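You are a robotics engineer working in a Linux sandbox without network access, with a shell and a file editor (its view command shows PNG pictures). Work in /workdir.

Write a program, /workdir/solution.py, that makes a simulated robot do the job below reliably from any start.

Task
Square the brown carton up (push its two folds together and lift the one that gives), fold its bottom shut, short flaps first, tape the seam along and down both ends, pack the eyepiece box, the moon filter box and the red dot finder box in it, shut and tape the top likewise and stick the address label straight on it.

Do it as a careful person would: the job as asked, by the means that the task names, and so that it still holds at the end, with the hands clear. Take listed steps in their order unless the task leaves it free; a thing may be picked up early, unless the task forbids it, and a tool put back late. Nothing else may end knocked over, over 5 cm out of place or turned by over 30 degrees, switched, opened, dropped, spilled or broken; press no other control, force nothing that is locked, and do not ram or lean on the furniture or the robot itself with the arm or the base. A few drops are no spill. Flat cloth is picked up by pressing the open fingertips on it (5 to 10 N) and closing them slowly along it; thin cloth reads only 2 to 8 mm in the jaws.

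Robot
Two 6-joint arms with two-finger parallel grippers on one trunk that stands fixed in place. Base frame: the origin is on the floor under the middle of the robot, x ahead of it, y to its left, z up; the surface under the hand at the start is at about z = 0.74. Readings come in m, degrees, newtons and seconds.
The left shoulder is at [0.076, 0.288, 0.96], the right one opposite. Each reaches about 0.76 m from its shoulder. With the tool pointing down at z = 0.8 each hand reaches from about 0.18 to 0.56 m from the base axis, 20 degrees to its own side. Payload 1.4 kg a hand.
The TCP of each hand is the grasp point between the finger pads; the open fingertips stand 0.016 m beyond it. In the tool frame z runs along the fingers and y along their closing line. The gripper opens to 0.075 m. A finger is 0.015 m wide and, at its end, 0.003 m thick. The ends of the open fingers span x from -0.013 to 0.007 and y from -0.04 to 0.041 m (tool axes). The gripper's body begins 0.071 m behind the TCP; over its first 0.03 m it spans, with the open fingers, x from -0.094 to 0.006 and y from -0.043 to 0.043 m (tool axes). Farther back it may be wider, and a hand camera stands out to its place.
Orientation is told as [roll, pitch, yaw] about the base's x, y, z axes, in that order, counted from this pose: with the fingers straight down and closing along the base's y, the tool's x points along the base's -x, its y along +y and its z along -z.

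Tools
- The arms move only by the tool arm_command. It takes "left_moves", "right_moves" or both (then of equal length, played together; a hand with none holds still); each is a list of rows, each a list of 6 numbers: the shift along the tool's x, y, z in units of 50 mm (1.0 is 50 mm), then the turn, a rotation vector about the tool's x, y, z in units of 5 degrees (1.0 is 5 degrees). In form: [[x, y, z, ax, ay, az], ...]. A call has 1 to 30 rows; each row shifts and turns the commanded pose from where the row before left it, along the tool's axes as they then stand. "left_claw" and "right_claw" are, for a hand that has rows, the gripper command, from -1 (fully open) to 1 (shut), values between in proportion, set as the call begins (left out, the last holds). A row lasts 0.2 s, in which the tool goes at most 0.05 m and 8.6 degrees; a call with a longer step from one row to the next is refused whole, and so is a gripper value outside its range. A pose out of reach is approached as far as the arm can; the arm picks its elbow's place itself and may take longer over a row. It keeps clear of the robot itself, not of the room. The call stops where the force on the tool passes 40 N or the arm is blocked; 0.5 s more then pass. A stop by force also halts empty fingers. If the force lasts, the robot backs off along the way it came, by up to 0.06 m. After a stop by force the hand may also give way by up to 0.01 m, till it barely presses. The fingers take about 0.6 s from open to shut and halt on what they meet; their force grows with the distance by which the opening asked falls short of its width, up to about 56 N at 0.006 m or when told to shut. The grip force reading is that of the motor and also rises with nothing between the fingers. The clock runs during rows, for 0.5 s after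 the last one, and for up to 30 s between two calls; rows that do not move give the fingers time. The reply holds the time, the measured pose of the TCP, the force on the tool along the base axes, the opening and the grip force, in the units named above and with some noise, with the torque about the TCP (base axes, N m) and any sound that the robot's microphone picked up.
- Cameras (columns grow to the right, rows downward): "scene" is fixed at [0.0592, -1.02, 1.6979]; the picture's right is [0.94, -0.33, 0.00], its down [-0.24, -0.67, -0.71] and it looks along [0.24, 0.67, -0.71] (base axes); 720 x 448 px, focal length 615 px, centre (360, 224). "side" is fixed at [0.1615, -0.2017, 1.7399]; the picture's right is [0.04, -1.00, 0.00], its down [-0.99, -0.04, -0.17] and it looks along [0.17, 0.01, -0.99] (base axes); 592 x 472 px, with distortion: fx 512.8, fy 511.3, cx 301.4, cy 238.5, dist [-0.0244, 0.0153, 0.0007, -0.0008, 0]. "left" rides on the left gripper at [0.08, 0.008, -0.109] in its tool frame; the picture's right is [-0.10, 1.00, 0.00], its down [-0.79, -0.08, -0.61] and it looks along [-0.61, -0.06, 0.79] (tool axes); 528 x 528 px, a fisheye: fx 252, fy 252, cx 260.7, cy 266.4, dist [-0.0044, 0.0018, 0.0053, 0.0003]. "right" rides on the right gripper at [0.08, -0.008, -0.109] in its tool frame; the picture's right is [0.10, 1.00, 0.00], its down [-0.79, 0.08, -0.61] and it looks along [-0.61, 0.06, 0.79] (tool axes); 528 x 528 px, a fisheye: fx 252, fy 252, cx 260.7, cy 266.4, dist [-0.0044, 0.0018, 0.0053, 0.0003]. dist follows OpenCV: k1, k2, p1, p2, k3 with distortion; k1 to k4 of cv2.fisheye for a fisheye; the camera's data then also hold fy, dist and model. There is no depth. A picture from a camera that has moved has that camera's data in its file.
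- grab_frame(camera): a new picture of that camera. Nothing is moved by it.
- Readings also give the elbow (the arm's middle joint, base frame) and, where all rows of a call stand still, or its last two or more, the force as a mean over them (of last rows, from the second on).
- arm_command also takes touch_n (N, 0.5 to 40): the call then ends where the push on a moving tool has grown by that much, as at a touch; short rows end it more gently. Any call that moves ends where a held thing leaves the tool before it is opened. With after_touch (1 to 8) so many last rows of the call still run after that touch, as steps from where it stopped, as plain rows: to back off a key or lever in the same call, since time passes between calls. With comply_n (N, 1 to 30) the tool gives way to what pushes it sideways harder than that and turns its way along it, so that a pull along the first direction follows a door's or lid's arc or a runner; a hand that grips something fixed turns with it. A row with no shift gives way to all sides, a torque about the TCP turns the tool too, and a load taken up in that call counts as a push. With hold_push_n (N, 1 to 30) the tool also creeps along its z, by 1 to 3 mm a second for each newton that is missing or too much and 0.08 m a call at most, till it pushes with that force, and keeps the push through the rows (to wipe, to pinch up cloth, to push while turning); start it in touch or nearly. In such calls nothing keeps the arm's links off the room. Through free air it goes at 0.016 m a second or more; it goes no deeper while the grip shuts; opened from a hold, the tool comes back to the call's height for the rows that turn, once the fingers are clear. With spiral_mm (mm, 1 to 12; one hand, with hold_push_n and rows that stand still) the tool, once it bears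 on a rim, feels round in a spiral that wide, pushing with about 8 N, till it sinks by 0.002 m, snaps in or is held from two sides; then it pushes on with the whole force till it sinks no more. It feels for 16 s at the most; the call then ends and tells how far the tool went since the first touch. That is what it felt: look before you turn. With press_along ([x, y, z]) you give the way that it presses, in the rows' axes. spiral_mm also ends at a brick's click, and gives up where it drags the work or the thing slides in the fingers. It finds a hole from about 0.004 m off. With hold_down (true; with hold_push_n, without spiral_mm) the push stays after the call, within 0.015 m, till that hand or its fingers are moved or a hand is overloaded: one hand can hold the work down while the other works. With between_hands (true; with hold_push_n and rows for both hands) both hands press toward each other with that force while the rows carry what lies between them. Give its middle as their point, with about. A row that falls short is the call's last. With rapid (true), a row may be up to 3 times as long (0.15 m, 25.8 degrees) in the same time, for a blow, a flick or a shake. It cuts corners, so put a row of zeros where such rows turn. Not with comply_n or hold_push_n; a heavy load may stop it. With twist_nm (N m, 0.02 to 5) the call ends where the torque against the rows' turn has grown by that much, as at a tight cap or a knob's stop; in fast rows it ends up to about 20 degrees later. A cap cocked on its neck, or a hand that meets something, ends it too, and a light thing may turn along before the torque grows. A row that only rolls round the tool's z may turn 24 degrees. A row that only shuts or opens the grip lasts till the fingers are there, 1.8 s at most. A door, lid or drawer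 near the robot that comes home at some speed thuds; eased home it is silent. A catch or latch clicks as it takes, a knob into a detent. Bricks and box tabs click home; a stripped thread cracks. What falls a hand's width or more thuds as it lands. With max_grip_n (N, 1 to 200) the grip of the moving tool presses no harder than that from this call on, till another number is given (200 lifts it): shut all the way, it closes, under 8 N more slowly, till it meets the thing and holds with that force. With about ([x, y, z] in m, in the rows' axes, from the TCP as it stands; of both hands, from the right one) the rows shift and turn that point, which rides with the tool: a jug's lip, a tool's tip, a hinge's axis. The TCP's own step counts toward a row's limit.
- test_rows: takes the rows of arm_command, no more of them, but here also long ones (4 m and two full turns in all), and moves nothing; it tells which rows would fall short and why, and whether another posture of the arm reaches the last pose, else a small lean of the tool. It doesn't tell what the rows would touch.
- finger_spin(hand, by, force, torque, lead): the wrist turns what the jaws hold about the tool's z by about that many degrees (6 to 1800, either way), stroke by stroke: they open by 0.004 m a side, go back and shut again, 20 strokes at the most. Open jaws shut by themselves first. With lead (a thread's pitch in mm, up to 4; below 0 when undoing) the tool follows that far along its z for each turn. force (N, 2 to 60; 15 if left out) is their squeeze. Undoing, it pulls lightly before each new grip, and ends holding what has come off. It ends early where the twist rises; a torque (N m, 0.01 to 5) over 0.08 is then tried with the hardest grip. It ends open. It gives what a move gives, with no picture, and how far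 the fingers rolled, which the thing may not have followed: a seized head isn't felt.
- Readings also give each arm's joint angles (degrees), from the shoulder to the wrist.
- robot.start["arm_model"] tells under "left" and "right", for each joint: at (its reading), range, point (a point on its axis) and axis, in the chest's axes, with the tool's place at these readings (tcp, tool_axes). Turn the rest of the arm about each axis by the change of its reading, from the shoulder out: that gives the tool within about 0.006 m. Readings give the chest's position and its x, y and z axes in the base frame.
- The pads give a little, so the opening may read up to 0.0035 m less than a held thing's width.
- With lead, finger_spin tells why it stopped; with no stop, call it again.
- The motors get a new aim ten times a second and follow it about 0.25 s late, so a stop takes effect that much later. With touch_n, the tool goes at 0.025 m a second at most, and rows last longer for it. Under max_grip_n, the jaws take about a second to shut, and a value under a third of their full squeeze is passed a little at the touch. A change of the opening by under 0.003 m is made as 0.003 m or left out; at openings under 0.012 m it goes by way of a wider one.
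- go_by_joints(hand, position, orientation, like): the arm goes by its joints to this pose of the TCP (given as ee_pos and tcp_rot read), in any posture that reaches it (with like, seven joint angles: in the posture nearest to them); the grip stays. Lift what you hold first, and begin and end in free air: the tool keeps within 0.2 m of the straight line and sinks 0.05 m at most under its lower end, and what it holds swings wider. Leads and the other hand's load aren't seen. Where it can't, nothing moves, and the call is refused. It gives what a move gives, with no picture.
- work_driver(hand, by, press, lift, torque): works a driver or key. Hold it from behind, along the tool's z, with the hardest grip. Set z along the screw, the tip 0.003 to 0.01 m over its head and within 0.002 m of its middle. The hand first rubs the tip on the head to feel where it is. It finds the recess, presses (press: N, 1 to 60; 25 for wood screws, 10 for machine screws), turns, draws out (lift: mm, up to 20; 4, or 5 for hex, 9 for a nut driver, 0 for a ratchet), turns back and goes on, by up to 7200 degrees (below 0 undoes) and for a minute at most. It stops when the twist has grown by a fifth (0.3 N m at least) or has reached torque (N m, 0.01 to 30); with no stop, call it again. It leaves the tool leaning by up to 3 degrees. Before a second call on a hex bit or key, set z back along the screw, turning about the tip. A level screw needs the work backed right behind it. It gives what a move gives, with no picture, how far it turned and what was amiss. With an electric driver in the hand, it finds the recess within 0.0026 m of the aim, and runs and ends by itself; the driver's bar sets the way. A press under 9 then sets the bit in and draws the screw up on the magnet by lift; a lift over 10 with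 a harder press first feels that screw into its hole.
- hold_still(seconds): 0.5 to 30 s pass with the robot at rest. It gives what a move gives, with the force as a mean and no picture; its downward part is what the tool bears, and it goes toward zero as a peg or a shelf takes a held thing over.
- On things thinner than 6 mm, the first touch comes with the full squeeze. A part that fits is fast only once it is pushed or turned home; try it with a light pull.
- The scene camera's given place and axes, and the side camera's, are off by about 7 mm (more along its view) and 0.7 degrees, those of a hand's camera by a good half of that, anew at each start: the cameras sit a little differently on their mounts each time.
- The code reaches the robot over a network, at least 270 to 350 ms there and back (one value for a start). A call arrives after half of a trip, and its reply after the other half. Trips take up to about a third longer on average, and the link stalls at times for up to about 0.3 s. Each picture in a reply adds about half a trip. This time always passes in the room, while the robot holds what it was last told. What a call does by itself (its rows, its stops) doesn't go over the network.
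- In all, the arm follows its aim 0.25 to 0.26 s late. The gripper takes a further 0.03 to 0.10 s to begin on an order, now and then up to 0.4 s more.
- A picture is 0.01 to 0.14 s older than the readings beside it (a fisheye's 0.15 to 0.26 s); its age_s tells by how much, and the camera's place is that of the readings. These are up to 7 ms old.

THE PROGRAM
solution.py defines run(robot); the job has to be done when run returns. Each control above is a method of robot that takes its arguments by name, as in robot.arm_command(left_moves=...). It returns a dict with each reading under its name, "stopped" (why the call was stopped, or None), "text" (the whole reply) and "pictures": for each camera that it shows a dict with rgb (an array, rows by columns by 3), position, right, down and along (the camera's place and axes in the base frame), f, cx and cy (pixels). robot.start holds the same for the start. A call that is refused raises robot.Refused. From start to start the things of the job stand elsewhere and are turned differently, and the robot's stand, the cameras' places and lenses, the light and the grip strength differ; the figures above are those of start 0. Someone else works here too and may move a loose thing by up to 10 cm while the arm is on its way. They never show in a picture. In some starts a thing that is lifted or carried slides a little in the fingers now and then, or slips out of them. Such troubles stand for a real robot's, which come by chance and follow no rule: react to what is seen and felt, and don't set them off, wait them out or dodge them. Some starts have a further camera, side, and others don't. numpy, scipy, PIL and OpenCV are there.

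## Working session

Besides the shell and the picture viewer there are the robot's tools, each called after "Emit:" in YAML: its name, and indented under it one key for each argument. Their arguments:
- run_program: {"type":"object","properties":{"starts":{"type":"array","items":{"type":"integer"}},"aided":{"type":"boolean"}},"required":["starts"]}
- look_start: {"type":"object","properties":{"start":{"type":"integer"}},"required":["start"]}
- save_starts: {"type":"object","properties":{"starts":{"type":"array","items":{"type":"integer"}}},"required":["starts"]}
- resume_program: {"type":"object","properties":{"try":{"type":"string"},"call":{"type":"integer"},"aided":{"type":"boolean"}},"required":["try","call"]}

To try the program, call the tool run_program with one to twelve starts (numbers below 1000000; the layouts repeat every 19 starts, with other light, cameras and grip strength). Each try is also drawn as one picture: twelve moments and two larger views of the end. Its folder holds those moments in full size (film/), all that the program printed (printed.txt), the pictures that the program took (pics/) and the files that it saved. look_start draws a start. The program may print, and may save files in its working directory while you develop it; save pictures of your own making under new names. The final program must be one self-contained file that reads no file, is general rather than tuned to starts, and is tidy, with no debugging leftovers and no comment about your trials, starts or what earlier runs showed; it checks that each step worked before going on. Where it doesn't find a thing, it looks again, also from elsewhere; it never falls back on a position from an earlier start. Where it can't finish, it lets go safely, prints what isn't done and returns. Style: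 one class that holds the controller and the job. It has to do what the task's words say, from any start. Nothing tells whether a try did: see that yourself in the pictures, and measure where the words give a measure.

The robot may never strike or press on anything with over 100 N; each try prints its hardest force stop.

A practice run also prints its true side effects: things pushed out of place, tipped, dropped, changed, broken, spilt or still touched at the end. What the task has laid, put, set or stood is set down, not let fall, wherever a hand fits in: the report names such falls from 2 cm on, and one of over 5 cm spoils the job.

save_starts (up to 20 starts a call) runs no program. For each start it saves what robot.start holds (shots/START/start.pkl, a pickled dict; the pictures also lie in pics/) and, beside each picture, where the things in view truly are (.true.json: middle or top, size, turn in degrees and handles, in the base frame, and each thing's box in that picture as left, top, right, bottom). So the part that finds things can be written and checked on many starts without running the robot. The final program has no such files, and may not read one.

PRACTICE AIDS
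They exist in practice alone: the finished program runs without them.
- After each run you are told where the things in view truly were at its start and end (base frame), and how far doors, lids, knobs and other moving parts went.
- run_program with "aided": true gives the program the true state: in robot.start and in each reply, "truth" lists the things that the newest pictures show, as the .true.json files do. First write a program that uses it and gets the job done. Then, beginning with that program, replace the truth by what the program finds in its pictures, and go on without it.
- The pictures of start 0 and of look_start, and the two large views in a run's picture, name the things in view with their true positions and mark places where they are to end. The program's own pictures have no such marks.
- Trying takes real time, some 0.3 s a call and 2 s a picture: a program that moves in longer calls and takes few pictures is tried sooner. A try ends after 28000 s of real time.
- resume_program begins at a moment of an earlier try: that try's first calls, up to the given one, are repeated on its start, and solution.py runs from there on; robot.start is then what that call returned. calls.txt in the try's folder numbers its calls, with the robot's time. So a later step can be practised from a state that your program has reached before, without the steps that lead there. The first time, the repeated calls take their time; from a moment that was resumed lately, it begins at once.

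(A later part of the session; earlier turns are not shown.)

```bash
cd /workdir && ls src dev tools && wc -l src/*.py && cat src/a_geometry.py src/b_things.py src/d_planning.py
```

```text
dev:
__pycache__
build.py
core.py
devjob.py
dry.py
dryrun.py
faces.py
fake.py
flipsearch.py
geo.py
holdsearch.py
hs2.py
job.py
lab.py
labelreach.py
layouts.pkl
maps.py
packstudy.py
pick.py
replay.py
resume.txt
roller.py
steps.py
tapesearch.py
vis.py
world.py
wrapper.py

src:
a_geometry.py
b_things.py
c_vision.py
d_planning.py
e_strokes.py
f_control.py
g_job.py

tools:
crop.py
dry.sh
ed.py
layouts.py
mm.py
mont.py
p.sh
s.sh
t.sh
tips.py
up.py
   200 src/a_geometry.py
   114 src/b_things.py
   368 src/c_vision.py
   187 src/d_planning.py
   322 src/e_strokes.py
   311 src/f_control.py
   595 src/g_job.py
  2097 total
"""Erects a flat carton, tapes its bottom, packs it, tapes its top and labels it.

Lengths are in metres, forces in newtons, joint angles in radians and all other angles in degrees.
"""
import contextlib
import copy
import itertools
from collections import namedtuple
from functools import partial

import cv2
import numpy as np
from scipy.interpolate import interp1d
from scipy.sparse.csgraph import dijkstra
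from scipy.spatial.transform import Rotation, Slerp

X, Y, Z = np.eye(3)
LEFT, RIGHT = HANDS = ("left", "right")
SIDE, OTHER = {LEFT: 1, RIGHT: -1}, {LEFT: RIGHT, RIGHT: LEFT}
TABLE = 0.74


# ---------------------------------------------------------------- geometry

Box = namedtuple("Box", "centre half axes")


def vec(*values):
    return np.array(values, float)


def norm(v):
    return np.linalg.norm(v, axis=-1)


def dot(a, b):
    return (a * b).sum(-1)


def unit(v):
    return v / (norm(v)[..., None] + 1e-12)


def cos(degrees):
    return np.cos(np.radians(degrees))


def sin(degrees):
    return np.sin(np.radians(degrees))


def heading(yaw):
    return vec(cos(yaw), sin(yaw), 0)


def turn(axis, degrees):
    return Rotation.from_rotvec(np.multiply.outer(np.radians(degrees), axis)).as_matrix()


def wrapped(degrees, period=360):
    return (degrees + period / 2) % period - period / 2


def block(centre, size, axes=np.eye(3)):
    return Box(vec(*centre), vec(*size) / 2, axes)


def placed(boxes, origin, axes):
    return [Box(origin + axes @ box.centre, box.half, axes @ box.axes) for box in boxes]


def distance(points, boxes):
    """Signed distance from each point to the nearest box."""
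    points = np.asarray(points, np.float32)
    nearest = np.full(points.shape[:-1], 1.0, np.float32)
    flat = points.reshape(-1, 3).T
    for centre, half, axes in boxes:
        beyond = np.abs(np.float32(axes.T) @ flat - np.float32(centre @ axes)[:, None]) - np.float32(half)[:, None]
        gap = np.sqrt((np.maximum(beyond, 0) ** 2).sum(0)) + np.minimum(beyond.max(0), 0)
        nearest = np.minimum(nearest, gap.reshape(nearest.shape))
    return nearest


def hidden(points, eye, boxes):
    """Whether a box stands between the eye and each point."""
    result = np.zeros(len(points), bool)
    for centre, half, axes in boxes:
        start, way = (eye - centre) @ axes, (points - eye) @ axes + 1e-12
        inner = np.maximum(half - 0.0002, 0)
        near, far = (-inner - start) / way, (inner - start) / way
        enter, leave = np.minimum(near, far).max(1), np.maximum(near, far).min(1)
        result |= (enter < leave) & (enter < 1) & (leave > 0)
    return result


# ---------------------------------------------------------------- the arms

JOINT_RANGE = np.radians([[-148, 173], [-88, 118], [2, 175], [-88, 88], [2, 178], [-118, 118]])
JOINT_STIFFNESS = vec(80, 80, 80, 10, 10, 10)
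UPPER_ARM, FOREARM, FOREARM_KINK = 0.264, 0.2522, np.radians(13.75)
TOOL_DOWN = np.diag([-1.0, 1.0, -1.0])
TIP = 0.016
OPEN = 0.075

Arm = namedtuple("Arm", "tcp axes pivots spindles")


def forward(hand, joints):
    """The tool's pose and each joint's place and axis, for one or many sets of joint angles."""
    side = SIDE[hand]
    q = np.moveaxis(joints, -1, 0)[..., None]
    out = X * np.cos(q[0]) - side * Y * np.sin(q[0])
    across = np.cross(Z, out)

    def pitched(angle):
        return out * np.sin(angle) + Z * np.cos(angle)

    base = vec(0.06, 0.3 * side, 0.96) + 0 * out
    shoulder = base + 0.02 * out
    elbow = shoulder + UPPER_ARM * pitched(q[1])
    wrist = elbow + FOREARM * pitched(q[1] + q[2] - FOREARM_KINK)
    link = pitched(q[1] + q[2] + q[3])
    head = wrist + 0.074 * link
    z = link * np.sin(q[4]) - side * across * np.cos(q[4])
    unrolled = np.cross(across, link)
    x = unrolled * np.cos(q[5]) - side * np.cross(z, unrolled) * np.sin(q[5])
    return Arm(head + 0.1663 * z + 0.044 * x, np.stack([x, np.cross(z, x), z], -1),
               np.stack([base, shoulder, elbow, wrist, head, head], -2),
               np.stack([-side * Z + 0 * out, across, across, across, -side * unrolled, -side * z], -2))


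def inverse(hand, tcp, axes):
    """Joint angles for one or many tool poses; NaN where the arm is too short."""
    side = SIDE[hand]
    x, z = axes[..., 0], axes[..., 2]
    head = tcp - 0.1663 * z - 0.044 * x - vec(0.06, 0.3 * side, 0.96)
    out = unit(head * vec(1, 1, 0))
    across = np.cross(Z, out)
    pitch = (np.arctan2(dot(z, out), z[..., 2]) + 1) % (2 * np.pi) - 1
    reach, rise = dot(head, out) - 0.02 - 0.074 * np.sin(pitch), head[..., 2] - 0.074 * np.cos(pitch)
    with np.errstate(invalid="ignore"):
        bend = np.arccos((reach ** 2 + rise ** 2 - UPPER_ARM ** 2 - FOREARM ** 2) / (2 * UPPER_ARM * FOREARM))
    lift = np.arctan2(reach, rise) - np.arctan2(FOREARM * np.sin(bend), UPPER_ARM + FOREARM * np.cos(bend))
    unrolled = np.cross(across, out * np.sin(pitch)[..., None] + Z * np.cos(pitch)[..., None])
    return np.stack([-side * np.arctan2(out[..., 1], out[..., 0]), lift, bend + FOREARM_KINK,
                     pitch - lift - bend - FOREARM_KINK, np.arccos(np.clip(-side * dot(z, across), -1, 1)),
                     -side * np.arctan2(dot(x, np.cross(z, unrolled)), dot(x, unrolled))], -1)


def leeway(joints):
    """Degrees to the nearest joint limit or to the stretched elbow."""
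    room = np.minimum(joints - JOINT_RANGE[:, 0], JOINT_RANGE[:, 1] - joints)
    room[..., 2] -= FOREARM_KINK + 0.1
    return np.degrees(np.nan_to_num(room.min(-1), nan=-1))


def levers(arm, point):
    """How fast a point on the hand moves with each joint."""
    return np.cross(arm.spindles, point[..., None, :] - arm.pivots)


def fingertip(axes, way, width=0.0):
    """The fingertips' foremost point along a way, from the TCP."""
    corners = [(x, y * (width / 2 + 0.003), TIP) for x in (-0.013, 0.007) for y in (-1, 1)]
    corners = vec(*corners) @ np.swapaxes(axes, -1, -2)
    weight = np.exp(corners @ unit(way) / 0.0007)[..., None]
    return (weight * corners).sum(-2) / weight.sum(-2)


def hand_spheres(hand, width):
    """Spheres (x, y, z, radius; tool frame) that fill the fingers, the gripper's body and the camera."""
    spheres = []
    for depth, count in ((0.08, 2), (0.18, 3), (0.3, 3), (0.45, 4), (0.62, 4), (0.8, 5), (1.0, 5)):
        radius = 0.0015 + 0.0115 * depth
        for x, side in itertools.product(np.linspace(0.007 - radius, -0.007 - 0.080 * depth ** 1.25, count), (-1, 1)):
            spheres.append((x, side * (width / 2 + radius), 0.0145 - 0.0725 * depth, min(radius, 0.013 + 0.05 * x)))
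    spheres += [(x, y, -0.074, 0.014) for x in np.linspace(-0.008, -0.081, 4) for y in np.linspace(-0.034, 0.034, 4)]
    spheres += [(-0.044, 0, z, 0.03) for z in (-0.1, -0.135, -0.17)]
    spheres += [(x, 0.008 * SIDE[hand], -0.113, 0.011) for x in np.linspace(0.005, 0.065, 6)]
    return vec(*spheres, (0.088, 0.008 * SIDE[hand], -0.117, 0.019))


def arm_spheres(hand, joints, tool):
    """Centres and radii of spheres that fill the whole arm, with the given ones on its tool."""
    arm = forward(hand, joints)
    base, shoulder, elbow, wrist, head, _ = np.moveaxis(arm.pivots, -2, 0)
    across, outward = arm.spindles[..., 1, :], SIDE[hand] * arm.spindles[..., 4, :]
    knee = elbow + 0.058 * np.cross(unit(wrist - elbow), across) + 0.014 * unit(wrist - elbow)
    hinge = (elbow + knee) / 2 + 0.02 * unit(wrist - elbow)
    links = [(head + 0.045 * outward, head + 0.072 * outward, 2, 0.034), (wrist, head + 0.05 * outward, 2, 0.036),
             (knee, wrist, 7, 0.04), (hinge - 0.04 * across, hinge + 0.04 * across, 2, 0.05), (shoulder, elbow, 6, 0.045),
             (base - 0.045 * Z, base - 0.09 * Z, 2, 0.055)]
    centres = [np.linspace(start, end, count, axis=-2) for start, end, count, _ in links]
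    radii = [np.full(count, radius) for _, _, count, radius in links]
    carried = arm.tcp[..., None, :] + tool[:, :3] @ np.swapaxes(arm.axes, -1, -2)
    return np.concatenate([carried] + centres, -2), np.concatenate([tool[:, 3]] + radii)


MOUNT = block((0.03, 0, 0.8175), (0.284, 0.864, 0.079))


# ---------------------------------------------------------------- the things

LENGTH, WIDTH, HEIGHT, FLAP, PLY = 0.21, 0.15, 0.101, 0.075, 0.0035
HINGE, LID = (0.051, 0.047), 0.0527
GOODS = {"red dot finder box": ((0.04, 0.1, 0.04), "orange"),
         "eyepiece box": ((0.044, 0.075, 0.044), "blue"),
         "moon filter box": ((0.045, 0.05, 0.025), "green")}
BOARD = (0.19, 0.12, 0.009)
LABEL = (0.076, 0.114, 0.0006)
BUTT, REEL, ROLLER = vec(-0.14, -0.017, 0), vec(0.036, 0.01, 0), vec(0.1415, -0.05, 0)


def carton_parts(corner, *flaps):
    """Four walls, four upper flaps and four lower flaps, each four in the order -y, +x, +y, -x."""
    half_side = WIDTH / 2 * heading(corner)
    corners = [x * LENGTH / 2 * X + y * half_side for x, y in ((-1, -1), (1, -1), (1, 1), (-1, 1))]
    parts = [None] * 12
    for i in range(4):
        start, end = corners[i], corners[(i + 1) % 4]
        middle, along, span = (start + end) / 2, unit(end - start), norm(end - start)
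        out = vec(along[1], -along[0], 0)
        parts[i] = block(middle + out * PLY / 2, (span, PLY, HEIGHT), np.column_stack([along, -out, Z]))
        for index, up in ((i, Z), (4 + i, -Z)):
            way, face = up * cos(flaps[index]) - out * sin(flaps[index]), out * cos(flaps[index]) + up * sin(flaps[index])
            parts[4 + index] = block(middle + HINGE[i % 2] * up + FLAP / 2 * way + PLY / 2 * cos(flaps[index]) * out,
                                     (span - 0.008, PLY, FLAP), np.column_stack([along, face, way]))
    return parts


def drum(centre, radius, height, count):
    width = 2 * radius * np.tan(np.pi / 2 / count)
    return [block(centre, (2 * radius, width, height), turn(Z, 180 * i / count)) for i in range(count)]


def solid(*size):
    return [block((0, 0, 0), size)]


def gun_parts():
    return [block((-0.088, -0.017, 0), (0.128, 0.02, 0.03)), *drum(REEL, 0.052, 0.047, 6),
            *drum(REEL, 0.035, 0.053, 5), block(ROLLER, (0.022, 0.022, 0.052))]


def feeder_parts():
    return [block((0, 0, 0), LABEL), block((0, 0.029, -0.039), (0.117, 0.107, 0.072))]


def sign_parts():
    return [block((0.074, 0, 0.128), (0.002, 0.418, 0.296), turn(Y, 30))]


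def table_parts():
    return [block((0.5, -0.4, -0.02), (1.0, 1.6, 0.04))]


class Thing:
    """Boxes with a state: x, y, z, yaw, pitch, roll and the numbers that its shape depends on."""

    def __init__(self, parts, position, yaw=0, pitch=0, roll=0, shape=(), colour=None):
        self.parts, self.colour = parts, colour
        self.state = vec(*position, yaw, pitch, roll, *shape)

    @property
    def centre(self):
        return self.state[:3].copy()

    @property
    def yaw(self):
        return self.state[3]

    @property
    def axes(self):
        return Rotation.from_euler("ZYX", self.state[3:6], degrees=True).as_matrix()

    @property
    def boxes(self):
        return placed(self.parts(*self.state[6:]), self.centre, self.axes)

    def changed(self, index, values):
        other = copy.copy(self)
        other.state = self.state.copy()
        other.state[index] = values
        return other

    def posed(self, centre, axes):
        return self.changed(slice(6), np.r_[centre, Rotation.from_matrix(axes).as_euler("ZYX", degrees=True)])


class Outline:
    """Points along the edges of a thing, which follow it when its state changes."""

    def __init__(self, thing, step):
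        boxes, rows = thing.boxes, []
        for (index, box), axis in itertools.product(enumerate(boxes), range(3)):
            count = int(2 * box.half[axis] / step + 0.3)
            along, first, second = np.roll(np.eye(3), -axis, 0)
            for a, b, i in itertools.product((-first, first), (-second, second), range(count)):
                rows.append((index, a + b + along * ((2 * i + 1) / count - 1), along, a, b))
        self.owner = np.array([row[0] for row in rows])
        self.local = np.array([row[1:] for row in rows])
        points = self.of(thing)[:, 0]
        free = np.all([(self.owner == i) | (distance(points, [box]) > 0.0001) for i, box in enumerate(boxes)], 0)
        self.owner, self.local = self.owner[free], self.local[free]

    def of(self, thing):
        """For each point: its place, the way of its edge and the normals of the two faces that meet there."""
        centres, halves, axes = (np.array(column)[self.owner] for column in zip(*thing.boxes))
        edges = self.local.copy()
        edges[:, 0] *= halves
        edges = edges @ np.swapaxes(axes, 1, 2)
        edges[:, 0] += centres
        return edges



# ---------------------------------------------------------------- planning

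ZERO = np.zeros(3)
JOINT_TRAVEL = vec(0.45, 0.4, 0.3, 0.33, 0.33, 0.3)
FEASIBLE = 30

# The point to be at. With a way, the fingertips lead along it; work holds the boxes of the thing being worked on.
Step = namedtuple("Step", "point way force twist work", defaults=(None, ZERO, np.eye(3), ()))


def orientations(step, spins):
    """Orientations of the tool, evenly spread between straight down and level."""
    return np.concatenate([turn(heading(azimuth), lean) @ turn(Z, np.arange(0, 360, 360 / spins)) @ TOOL_DOWN
                           for lean in np.arange(0, 89, step)
                           for azimuth in np.linspace(0, 360, max(1, int(360 * sin(lean) / step)), endpoint=False)])


ANY = orientations(9, 24)


def apart(axes, other):
    """The angle between orientations."""
    return np.degrees(np.arccos(np.clip(((axes * other).sum((-1, -2)) - 1) / 2, -1, 1)))


def clearance(spheres, boxes):
    """The gap from each of an arm's spheres to the boxes. The last eight, above the elbow, can only meet the other arm."""
    centres, radii = spheres
    gaps = distance(centres, boxes) - radii
    gaps[..., -8:] = 1
    return gaps


def between_spheres(own, other):
    """For each of the own spheres the gap to the nearest of the others."""
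    (a, own_radii), (b, other_radii) = own, other
    a, b = np.float32(a), np.float32(b)
    squares = (a * a).sum(-1)[..., None] + (b * b).sum(-1)[..., None, :] - 2 * a @ np.swapaxes(b, -1, -2)
    return (np.sqrt(np.abs(squares)) - np.float32(other_radii)).min(-1) - own_radii


class Hand:
    """A hand with its opening and what it holds: a thing, given in the tool's frame, of some weight."""

    def __init__(self, name, calibration, width=0.0, held=None, weight=0.0):
        self.name, self.calibration, self.width, self.held, self.weight = name, calibration, width, held, weight
        self.tool = hand_spheres(name, width)
        if held:
            points = Outline(held, 0.03).of(held)[:, 0]
            self.tool = np.vstack([self.tool, np.c_[points, np.full(len(points), 0.002)]])

    def set(self, width, held=None, weight=0.0):
        return Hand(self.name, self.calibration, width, held, weight)

    def spheres(self, joints):
        return arm_spheres(self.name, joints, self.tool)

    def order(self, joints):
        """The readings to ask for, so that the joints truly stand so under the load."""
        if self.held:
            arm = forward(self.name, joints)
            joints = joints + levers(arm, arm.tcp + arm.axes @ self.held.centre) @ Z * self.weight / JOINT_STIFFNESS
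        return joints - self.calibration.offsets(self.name)


class Reach:
    """A hand that is to pass through steps, in one of the orientations offered, with a point of its tool."""

    def __init__(self, hand, steps, offered, dislike=0, at=ZERO, berth=0.012):
        self.hand, self.steps, self.offered, self.at, self.berth = hand, steps, offered, at, berth
        self.dislike = dislike + np.zeros(len(offered))
        self.axes, self.bias, self.cost = offered[0] if len(offered) == 1 else None, ZERO, np.inf

    def prefer(self, joints):
        """Prefers the orientations in which the first step is a short way from these joint angles."""
        way = norm((self.joints(self.steps[0], self.offered)[0] - joints) * JOINT_TRAVEL)
        self.dislike = self.dislike + np.nan_to_num(way / 0.6) ** 2

    def working_point(self, step, axes):
        return axes @ self.at if step.way is None else fingertip(axes, step.way, self.hand.width)

    def joints(self, step, axes=None):
        """The joint angles at the step, and those from which the soft joints give way to them under its force."""
        axes, point = step.twist @ (self.axes if axes is None else axes), step.point + self.bias
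        joints = inverse(self.hand.name, point - self.working_point(step, axes), axes)
        return joints, joints + levers(forward(self.hand.name, joints), point) @ step.force / JOINT_STIFFNESS

    def strain(self):
        """What each orientation costs by dislike, by nearness to the joints' limits and by giving way."""
        cost, fit = np.full(len(self.offered), np.inf), np.flatnonzero(self.dislike < FEASIBLE)
        room, lag = np.full(len(fit), 90.0), np.zeros(len(fit))
        for step in self.steps:
            joints, pushing = self.joints(step, self.offered[fit])
            order = self.hand.order(pushing)
            room = np.minimum(room, np.minimum(leeway(self.hand.order(joints)), leeway(order) + 3))
            lag = np.maximum(lag, norm(forward(self.hand.name, order).tcp - forward(self.hand.name, joints).tcp))
            fit, room, lag = fit[room > 4], room[room > 4], lag[room > 4]
        cost[fit] = self.dislike[fit] + (np.maximum(18 - room, 0) / 6) ** 2 + (np.maximum(lag - 0.085, 0) / 0.022) ** 2
        return cost

    def crowding(self, axes, boxes, others):
        """By how much the hand comes too near to the boxes, the work and the other arm, for each orientation."""
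        worst = np.zeros(len(axes))
        for i in range(max(len(places) for places in [self.steps] + others)):
            step = self.steps[min(i, len(self.steps) - 1)]
            spheres = self.hand.spheres(self.joints(step, axes)[0])
            berth = np.clip(0.13 * norm(spheres[0] - step.point) - 0.003, -0.003, self.berth)
            lack = berth - clearance(spheres, boxes + list(step.work))
            for places in others:
                lack = np.maximum(lack, self.berth - between_spheres(spheres, places[min(i, len(places) - 1)]))
            worst = np.maximum(worst, lack.max(-1))
        return worst

    def choose(self, strain, boxes, others):
        order, best = np.argsort(strain), (FEASIBLE, None)
        for chunk in np.split(order, [8, 32, *range(96, len(order), 128)]):
            chunk = chunk[strain[chunk] < best[0] - 0.05]
            if len(chunk):
                cost = strain[chunk] + (self.crowding(self.offered[chunk], boxes, others) / 0.003) ** 2
                best = min(best, (cost.min(), self.offered[chunk[cost.argmin()]]), key=lambda pair: pair[0])
        return best


def plan(reaches, boxes, parked=()):
    """Gives each reach its orientation and returns the cost, which is infinite if they cannot be done."""
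    strains, least = {reach: reach.strain() for reach in reaches}, np.inf
    for order in itertools.permutations(reaches):
        others, choices = [[spheres] for spheres in parked], {}
        for reach in order:
            cost, axes = reach.choose(strains[reach], boxes, others)
            if axes is None:
                break
            choices[reach] = cost, axes
            others.append([reach.hand.spheres(reach.joints(step, axes)[0]) for step in reach.steps])
        if not choices:
            break
        if len(choices) == len(reaches) and sum(cost for cost, _ in choices.values()) < least:
            least = sum(cost for cost, _ in choices.values())
            for reach in reaches:
                reach.cost, reach.axes = choices[reach]
    return least


def resampled(path, count):
    lengths = np.r_[0, np.cumsum(norm(np.diff(path, axis=0) * JOINT_TRAVEL) + 1e-9)]
    return np.transpose([np.interp(np.linspace(0, lengths[-1], count), lengths, joint) for joint in np.transpose(path)])


def route(hand, start, goal, boxes, other, berth):
    """Joint angles that lead the hand through free air from start to goal, or None."""
    def gaps(joints):
        spheres = hand.spheres(joints)
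        return spheres[0], np.minimum(clearance(spheres, boxes), between_spheres(spheres, other))

    def free(joints):
        centres, gap = gaps(joints)
        needed = np.min([0.1 * norm(centres - place) + room - 0.004 for place, room in ends], 0)
        return (gap > np.minimum(needed, berth)).all(-1)

    ends, nodes, chance = [gaps(start), gaps(goal)], [], np.random.default_rng(0)
    for arm in (forward(hand.name, start), forward(hand.name, goal)):
        for back, up in ((0.04, 0), (0.09, 0), (0, 0.05), (0, 0.11), (0, 0.18), (0.05, 0.05), (0.07, 0.12)):
            nodes.append(inverse(hand.name, arm.tcp - back * arm.axes[:, 2] + up * Z, arm.axes))
    high = [nodes[3], nodes[10], start, goal, inverse(hand.name, vec(0.3, 0.3 * SIDE[hand.name], 1.05), TOOL_DOWN)]
    high = np.array([node for node in high if np.isfinite(node).all()])
    scatter = chance.dirichlet(np.full(len(high), 0.5), 120) @ high + chance.normal(0, 0.2, (120, 6))
    nodes = np.vstack([nodes, scatter])
    nodes = nodes[leeway(hand.order(nodes)) > 3]
    nodes = np.vstack([start, goal, nodes[free(nodes)][:60]])
    lengths, checked = norm((nodes[:, None] - nodes) * JOINT_TRAVEL) + 0.03, set()
    while len(checked) < 400:
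        before, path = dijkstra(lengths, indices=1, return_predecessors=True)[1], [0]
        if before[0] < 0:
            break
        while path[-1] != 1:
            path.append(before[path[-1]])
        for edge in zip(path, path[1:]):
            if edge not in checked:
                checked.add(edge)
                if not free(np.linspace(*nodes[list(edge)], int(lengths[edge] / 0.018) + 2)).all():
                    lengths[edge] = lengths[edge[::-1]] = np.inf
                    break
        else:
            return nodes[path]
    return None
```

```bash
cd /workdir && cat src/e_strokes.py
```

```text
# ---------------------------------------------------------------- what the hands do to the carton

CORNER, FLAPS = 6, 7
FAR, LEFT_END, NEAR, RIGHT_END = range(4)
ENDS = LEFT_END, RIGHT_END
GROUND, OVERLAP = TABLE + PLY, 0.032
STANDING, RESTING = TABLE + HINGE[0] + FLAP, TABLE + LID


def lying(carton, corner):
    """The carton on its long wall, with that wall where it is and the next one at this angle."""
    def rise(angle):
        return WIDTH / 2 * (heading(carton.yaw) * cos(angle) + Z * sin(angle))

    return carton.changed([0, 1, 2, CORNER], [*(carton.centre + rise(corner) - rise(carton.state[CORNER])), corner])


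def folds(carton):
    """The middles of the fold that stays on the table and of the opposite one, which rises."""
    diagonal = carton.axes @ (LENGTH / 2 * X + WIDTH / 2 * heading(carton.state[CORNER]))
    return carton.centre - diagonal, carton.centre + diagonal


def flaps_at(carton, flaps, angle):
    return carton.changed([FLAPS + flap for flap in flaps], angle)


def leaning(about, angles, axes):
    """Each of the orientations, turned by each of the angles."""
    return (turn(about, np.array(angles, float))[:, None] @ axes).reshape(-1, 3, 3)


BOTH_WAYS = leaning(Z, (0, 180), TOOL_DOWN)


def dragging(hands, carton, target):
    """Two fingertips press on the flat carton and draw it to the target."""
    reaches = []
    for name, along in ((LEFT, -0.1), (RIGHT, 0.11)):
        start, end = (each.centre + along * heading(each.yaw) + 0.005 * Z for each in (carton, target))
        steps = [Step(start + 0.03 * Z, -Z), Step(start, -Z), Step(start, -Z, -6 * Z),
                 Step(end, -Z, -6 * Z + 2 * unit(end - start)), Step(end, -Z), Step(end + 0.03 * Z, -Z)]
        reaches.append(Reach(hands[name].set(0), steps, ANY, ((1 + ANY[:, 2, 2]) / 0.15) ** 2))
    return reaches


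def squaring(hands, carton, force):
    """One fingertip on the table pushes the low fold, the other pushes the opposite fold towards it and lifts it."""
    along, across, start = heading(carton.yaw), heading(carton.yaw + 90), carton.state[CORNER]
    steps = {}
    for name, fold, way in zip(HANDS, folds(carton) - vec(PLY, 0.008)[:, None] * Z, (along, -along)):
        steps[name] = [Step(fold - 0.013 * way + 0.025 * Z, -Z), Step(fold - 0.013 * way, -Z, -2.5 * Z)]
    steps[LEFT] += [steps[LEFT][1], steps[LEFT][1]._replace(force=3 * along - 2.5 * Z)]
    steps[RIGHT] += [Step(fold + shift * along + 0.001 * Z, -Z) for shift in (0.013, -0.013 - OVERLAP)]
    for corner, push, shift, lean in ((2, 12, 0, 0), (8, 14, 0, 0), (8, force - 4, 0, 0), (11, force, 0, 0), (22, 18, 0, 0),
                                      (32, 13, 0, 0), (45, 10, 0, 0), (60, 6, 0, 0), (72, 4, 0, 0), (83, 3, 0, 2),
                                      (83, 3, 0.001, 4), (86, 3, 0.07, 15), (100, 3, 0.1, 24), (114, 3, 0.1, 26)):
        low, high = folds(lying(carton, max(corner, start))) + shift * along
        push = min(push, 500 / start) * unit(high - low)
        steps[LEFT].append(Step(low + 0.014 * Z, along, push * (X + Y), turn(across, -lean)) if shift else
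                           Step(low, along, push - 2 * Z, turn(across, -lean)))
        steps[RIGHT].append(Step(high - 0.008 * Z, -along, 0.4 * Z - push))
    pitches, reaches = np.arange(-16, 17, 4), []
    for name, lean in ((LEFT, -30), (RIGHT, 6)):
        offered = leaning(along, pitches, turn(across, lean) @ turn(Z, carton.yaw + 90) @ BOTH_WAYS)
        reaches.append(Reach(hands[name].set(0), steps[name], offered, np.repeat(pitches / 8, 2) ** 2, berth=0.008))
    return reaches


def overbending(hands, carton):
    """The fingers' slanted back takes the upper fold far past square; the other hand keeps the carton from sliding."""
    along, across, low, start = heading(carton.yaw), heading(carton.yaw + 90), folds(carton)[0], carton.state[CORNER]
    stop, presser = [], []
    for corner, gap, force, lean, back, lift in (
            (start, 0.025, 0, 20, 0.02, 0.025), (start, 0.003, 0, 20, 0.01, 0), (start, 0, 1.5, 20, 0, 0),
            (max(start + 9, 80), 0, 3, 10, 0, 0), (95, 0, 4, 0, 0, 0), (110, 0, 5, -18, 0, 0), (110, 0, 5, -24, 0.02, 0.012),
            (112, 0, 5, -26, 0.14, 0.12), (125, 0, 6, -26, 0.15, 0.13), (138, 0, 6, -26, 0.15, 0.13),
            (115, 0, 1, -24, 0.15, 0.13), (90, 0.005, 0, -20, 0.15, 0.13), (80, 0.03, 0, -20, 0.15, 0.13)):
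        bent, twist = lying(carton, corner), turn(across, lean)
        way = twist @ unit(-0.9 * along - Z)
        stop.append(Step(low - back * along + lift * Z, along, (force / 2 * along - 2 * Z) * (back == 0), work=bent.boxes))
        presser.append(Step(folds(bent)[1] - (PLY + gap) * way, None, force * way, twist))
    square_on, angles = turn(Z, carton.yaw) @ BOTH_WAYS[1], range(-24, 25, 6)
    offered = leaning(along, angles, leaning(Z, angles, square_on))
    return [Reach(hands[LEFT].set(0), stop, ANY, berth=0.004),
            Reach(hands[RIGHT].set(0), presser, offered, (apart(offered, square_on) / 12) ** 2, vec(-0.035, 0, -0.004))]


def between(start, end, share):
    return start.changed(slice(6), start.state[:6] + share * (end.state[:6] - start.state[:6]))


def raising(start, end, bend):
    """The poses in which the carton is taken from lying to standing, at first with its upper flap bent out a little."""
    poses = []
    for share in np.linspace(0, 1, 7)[1:]:
        carton = between(start, end, share)
        roll = carton.state[5]
        poses.append(carton.changed(2, TABLE + (end.centre[2] - TABLE) * cos(roll) + (start.centre[2] - TABLE) * sin(roll) + 0.008))
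    return [flaps_at(start, [NEAR], -bend), *poses, end]


def laying(start, end):
    """The poses in which the carton, tilted onto one of its open flaps, is drawn along and then rolled over that flap."""
    def on_foot(share, roll, lift=0.0):
        pose = between(start, end, share).changed(5, roll)
        return pose.changed(slice(3), (1 - share) * feet[0] + share * feet[1] - pose.axes @ foot + lift * Z)

    foot = vec(0, -WIDTH / 2 - PLY, STANDING - TABLE)
    feet = [(carton.centre + carton.axes @ foot) * (X + Y) + TABLE * Z for carton in (start, end)]
    return [on_foot(*pose) for pose in ((0, 180), (0.15, 170), (0.55, 164), (1, 160), (1, 150, -0.002), (1, 138, -0.003),
                                        (1, 126, -0.003), (1, 113), (1, 100), (1, 90))]


def pinching(hand, cartons, flap, aside):
    """A hand takes a long flap by its free edge, holds it while the carton passes through these poses, and leaves."""
    def step(carton, out):
        centre, _, axes = carton.boxes[4 + flap]
        return Step(centre + axes @ vec(aside, 0, out), twist=axes * vec(1, -1, 1), work=carton.boxes)

    steps = [step(cartons[0], 0.065), *(step(carton, 0.018) for carton in cartons), step(cartons[-1], 0.065)]
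    return Reach(hand.set(0.045), steps, leaning(Y, range(-77, 78, 7), BOTH_WAYS))


def waiting(hand, work=()):
    """A hand that keeps out of the way on its own side."""
    return Reach(hand, [Step(vec(0.33, 0.4 * SIDE[hand.name], 1.03), work=work)], ANY, 1 + ANY[:, 2, 2], berth=0.03)


def squeezing(hands, cartons, pivot, follow):
    """Two fingertips take the carton by its short walls, between which it is free to swing, and carry it along."""
    reaches = []
    for name in HANDS:
        side, steps, dislike = np.sign(cartons[0].axes[1, 0]) * SIDE[name], [], 0
        for carton, gap, push in [(cartons[0], 0.025, 0), (cartons[0], 0, 0), *((each, 0, 6.5) for each in cartons), (cartons[-1], 0.025, 0)]:
            centre, _, axes = carton.boxes[LEFT_END if side > 0 else RIGHT_END]
            inward, twist = axes[:, 1], turn(Z, follow * wrapped(carton.yaw - cartons[0].yaw))
            face = centre + axes @ vec(side * pivot[1], -PLY / 2, pivot[2])
            steps.append(Step(face - gap * inward, inward, push * (0.1 * Z - side * carton.axes[:, 0]), twist,
                              [Box(face + 0.1 * inward, vec(0.17, 0.1, 0.17), axes)]))
            slant = np.abs(inward @ twist @ ANY)  # Only a corner of the fingertip lets the carton swing.
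            dislike = np.maximum(dislike, (np.maximum(vec(0.25, 0.4, 0.6) - slant, 0) ** 2).sum(1) / 0.08 ** 2)
        reaches.append(Reach(hands[name].set(0), steps, ANY, dislike))
    return reaches


class Fold(Reach):
    """A fingertip that folds an upper flap from where it stands to a goal. Open jaws push with a pad, which does not slip."""

    def __init__(self, hand, carton, flap, goal, radius, aside=0.0):
        self.carton, self.flap, self.goal, self.radius, self.aside = carton, flap, goal, radius, aside
        self.start, self.out, self.effort = carton.state[FLAPS + flap], -carton.boxes[flap].axes[:, 1], 0.0
        steps = [self.step(self.start, 0.014, 0.028), self.step(self.start, 0.012)]
        steps += [self.step(angle) for angle in np.linspace(self.start + 15, goal, 5)]
        dislike = 0
        if hand.width:
            askew, lean = np.abs(np.cross(self.out, Z) @ ANY)[:, 1], -(self.out @ ANY)[:, 2]
            dislike = (askew / 0.25) ** 2 + ((lean - 0.35) / 0.12) ** 2
        super().__init__(hand, steps, ANY, dislike, berth=0.008)

    def step(self, angle, gap=0.0, beyond=0.0):
        boxes = flaps_at(self.carton, [self.flap], angle).boxes
        centre, _, axes = boxes[4 + self.flap]
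        point = centre + axes @ vec(self.aside, PLY / 2 + gap, self.radius + beyond - FLAP / 2)
        force = np.interp(angle, (0, 15, 45, 80), (0.5, 6.5, 6, 3.5)) if self.start < 20 else 2.5
        force = -(force + self.effort) * (gap == 0) * (axes[:, 1] + np.interp(angle, (15, 50), (0.3, 0)) * Z)
        return Step(point, -axes[:, 1], force, turn(axes[:, 0], np.interp(angle, (100, 150), (0, -16))), boxes)

    def working_point(self, step, axes):
        outward = axes[..., 1] * np.sign(axes[..., 1] @ self.out)[..., None]
        return fingertip(axes, step.way) + outward * (self.hand.width / 2 + 0.002 * (self.hand.width > 0))

    def angle(self, point):
        """The flap's angle when the fingertip is at the point."""
        centre, _, axes = flaps_at(self.carton, [self.flap], 0).boxes[4 + self.flap]
        _, out, up = (point - centre) @ axes + vec(0, PLY / 2, FLAP / 2)
        return np.degrees(np.arctan2(-out, up) + PLY / self.radius)


class Brace(Reach):
    """A fingertip across the carton from a fold, which takes that fold's push."""

    def __init__(self, hand, fold):
        opposite, self.fold = (fold.flap + 2) % 4, fold
        centre, _, axes = fold.carton.boxes[opposite]
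        self.point = centre + axes @ vec(fold.aside, -PLY / 2, 0.07 if fold.carton.state[FLAPS + opposite] < 10 else 0.038)
        super().__init__(hand, [self.step(0, 0.016, 0.028), self.step(0, 0.012), self.step(20)], ANY, berth=0.008)

    def step(self, angle, gap=0.0, beyond=0.0):
        way, pushing = self.fold.out, self.fold.step(angle, gap)
        return Step(self.point - gap * way + beyond * Z, way, -way * dot(pushing.force, way), work=pushing.work)


def folding(hands, carton, pusher, flap):
    """One hand folds a flap and the other braces the carton, so that their pushes cancel but for a twist towards square."""
    aside = np.clip(0.0008 * (90 - carton.state[CORNER]), -0.007, 0.007) * (flap in ENDS)
    fold = Fold(hands[pusher].set(0.03), carton, flap, 98 if flap in ENDS else 90, 0.06, aside)
    return [fold, Brace(hands[OTHER[pusher]].set(0), fold)]


def overfolding(hands, carton):
    """The two hands take both short flaps so far in that they spring back to level."""
    return [Fold(hands[name].set(0), carton, flap, 152, 0.053) for name, flap in zip(HANDS, ENDS)]


# ---------------------------------------------------------------- what the hands do with the tape gun and the goods

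GUN_WEIGHT, HANDLE, GUN_OPENING, ROLLER_RADIUS = 4.5, 0.022, 0.056, 0.012
HOVER, PINCH = 0.012, vec(0, 0.016 - LABEL[1] / 2, 0)
TAPING_GRIP = vec(-0.05, -0.018, -0.005), turn(Y, -10) @ BOTH_WAYS[1]
TURNING_GRIP = vec(-0.085, -0.018, -0.005), BOTH_WAYS[0]
FLOOR = TABLE + 0.009
STOWAGE = {"red dot finder box": (-0.027, 0.011, FLOOR), "eyepiece box": (0.024, 0.023, FLOOR),
           "moon filter box": (0, 0.026, FLOOR + 0.044)}
STOWING_GRIPS = (0, 0.024), (8, 0.022), (13, 0.017), (17, 0.013)
END, TOP = LENGTH / 2 + PLY + ROLLER_RADIUS, LID + ROLLER_RADIUS


def in_tool(thing, tcp, axes):
    return thing.posed((thing.centre - tcp) @ axes, axes.T @ thing.axes)


def taking(hand, things, grip):
    """Down to the grip (a place and an orientation in the thing's frame) on the thing in each of these poses."""
    steps = [Step(thing.centre + thing.axes @ grip[0] + up * Z, twist=thing.axes, work=thing.boxes) for thing in things for up in (0.06, 0)]
    return Reach(hand, steps, grip[1][None], berth=0.008)


def placing(hand, things):
    """The held thing through these poses."""
    return Reach(hand, [Step(thing.centre, twist=thing.axes) for thing in things], hand.held.axes.T[None], at=hand.held.centre, berth=0.008)


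def raised(thing, height):
    return thing.changed(2, thing.centre[2] + height)


def roller_step(carton, along, up, tilt, push=0.0, press=0.0):
    """The gun's roller along the seam from the middle and above the top; the gun leans forward by the tilt."""
    seam, level = heading(carton.yaw), turn(Z, carton.yaw)
    return Step(carton.centre + along * seam + (TOP + up) * Z, None, push * seam - press * Z,
                level @ turn(Y, tilt) @ np.column_stack([-Z, -X, Y]))


def taping(hands, carton):
    """The gun's way up the first end and on, with the other hand on both flaps; then the rest, with it beside the seam."""
    def rolling(*steps):
        return Reach(gun, [roller_step(carton, *step) for step in steps], held.axes.T[None], at=held.centre + held.axes @ ROLLER)

    def holding(along, across, force, way=-Z):
        point = carton.centre + level @ vec(along, across, LID)
        return [Step(point + 0.075 * Z, way), Step(point + 0.007 * Z, way, -0.5 * force * Z), Step(point, way, -force * Z, work=shut)]

    level, shut = turn(Z, carton.yaw), flaps_at(carton, range(4), 90).boxes
    held = hands[RIGHT].held or in_tool(Thing(gun_parts, ZERO), *TAPING_GRIP)
    gun = hands[RIGHT].set(HANDLE, held, GUN_WEIGHT)
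    gun.tool = np.vstack([gun.tool, [*(held.centre + held.axes @ BUTT), 0.036]])  # The robot keeps wide of its other arm.
    ready = holding(0.065, -0.1, 0)[0]
    return ([rolling((-END - 0.025, -0.07, -10), (-END, -0.07, -10, 7), (-END, -0.036, -10, 7, -2), (-END, -0.014, -10, 7, -2),
                     (0.004 - END, 0, -10, 3.5, -1), (0.012 - END, 0, -10, 3.5, 2.5), (0.025 - END, 0, -10, 2, 6), (-0.05, 0, -4, 1, 7)),
             Reach(hands[LEFT].set(0.072), holding(0.055, 0, 15, None), leaning(level[:, 1], range(-60, 61, 6), level @ BOTH_WAYS),
                   at=vec(-0.003, 0, TIP + 0.003))],
            [rolling((-0.05, 0, -4, 1, 7), (0, 0, 15, 1, 7), (0.04, 0, 30, 1, 7), (0.075, 0, 42, 1, 7), (END - 0.015, 0, 42, 0, 4.5),
                     (END + 0.007, -0.004, 42, 1.5, 1), (END + 0.007, -0.028, 42, 0, 1), (END, -0.028, 42, -5, 1),
                     (END, -0.073, 42, -5, 2), (END, -0.07, 32, -4),
                     (END, -0.065, 22, -4), (END + 0.02, -0.06, 36), (END + 0.02, 0.02, 42)),
             Reach(hands[LEFT].set(0), [ready] * 3 + holding(0.065, -0.05, 13), ANY)])


def box_grip(box, lean, inset):
    """A grip on the upper sides of a box, this far from the end that is on the side of the hand's camera."""
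    size = box.state[6:]
    return vec(0, size[1] / 2 - inset, size[2] / 2 + 0.004 + 0.0002 * max(lean, 0)), turn(X, lean) @ np.column_stack([Y, X, -Z])


def stowing(hand, carton, side, along, across, floor):
    """Ways to lower the held box across the carton, with the camera outside on that side, each after what it costs."""
    size, yaw = hand.held.state[6:], carton.yaw + 90 - 90 * side * np.sign(hand.held.axes[0, 1])
    for tilt in range(-21, 22, 6):
        z = floor + size[2] / 2 * cos(tilt) + size[0] / 2 * abs(sin(tilt))
        poses = [hand.held.changed(slice(6), (*(carton.centre + carton.axes @ vec(along, side * across * share, 0))[:2], height,
                                              yaw, tilt + more * np.sign(tilt), 0))
                 for share, height, more in ((0.3, 0.975, 15), (1, 0.87, 6), (1, z + HOVER + 0.007 * (floor == FLOOR), 0))]
        yield (tilt / 12) ** 2, placing(hand, poses)


def far_side(carton):
    """The long side of the carton that faces away from the left arm."""
    return np.sign(carton.axes[:, 1] @ (carton.centre - vec(0.06, 0.3, 0)))


def label_grip(azimuth, flip):
    """An orientation, in the label's axes, of jaws that close on its faces."""
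    return turn(Z, azimuth) @ turn(Y, flip) @ np.column_stack([-X, Z, Y])


def by_free_end(hand, label, grip, places, pitches, work=()):
    """Fingers at places (back, up) from the label's free end, which they bend up by one of the pitches."""
    steps = [Step(label.centre + label.axes @ (PINCH - back * grip[:, 2] + up * Z), twist=label.axes, work=work) for back, up in places]
    return Reach(hand, steps, leaning(X, -pitches, grip), ((pitches - pitches[0]) / 25) ** 2, TIP * Z, 0.008)


def peeling(hand, feeder, grip):
    return by_free_end(hand.set(0.036), feeder, grip, ((0.04, 0), (0, 0), (0.002, 0.022), (0.025, 0.1)), np.arange(10, 46, 5), feeder.boxes[1:])


def labelling(hand, label, grip):
    """Fingers that lay the label down, its far end first, and draw back from it."""
    return by_free_end(hand.set(0), label, grip, ((-0.005, 0.11), (-0.005, 0.05), (-0.002, 0.028), (0, 0.016), (0.035, 0.018), (0.06, 0.06)),
                       np.arange(20, 46, 5))


def pressing(hand, label, places, force):
    """Open fingertips that press on the label at each of the places along it."""
    steps = []
    for along in places:
        point = label.centre + along * label.axes[:, 1]
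        steps += [Step(point + 0.018 * Z), Step(point, force=-force * Z), Step(point + 0.018 * Z)]
    offered = leaning(label.axes[:, 0], range(-48, 49, 6), turn(Z, label.yaw + 90) @ BOTH_WAYS)
    return Reach(hand.set(0.04), steps, offered, ((1 + offered[:, 2, 2]) / 0.2) ** 2, vec(-0.003, 0, TIP))
```

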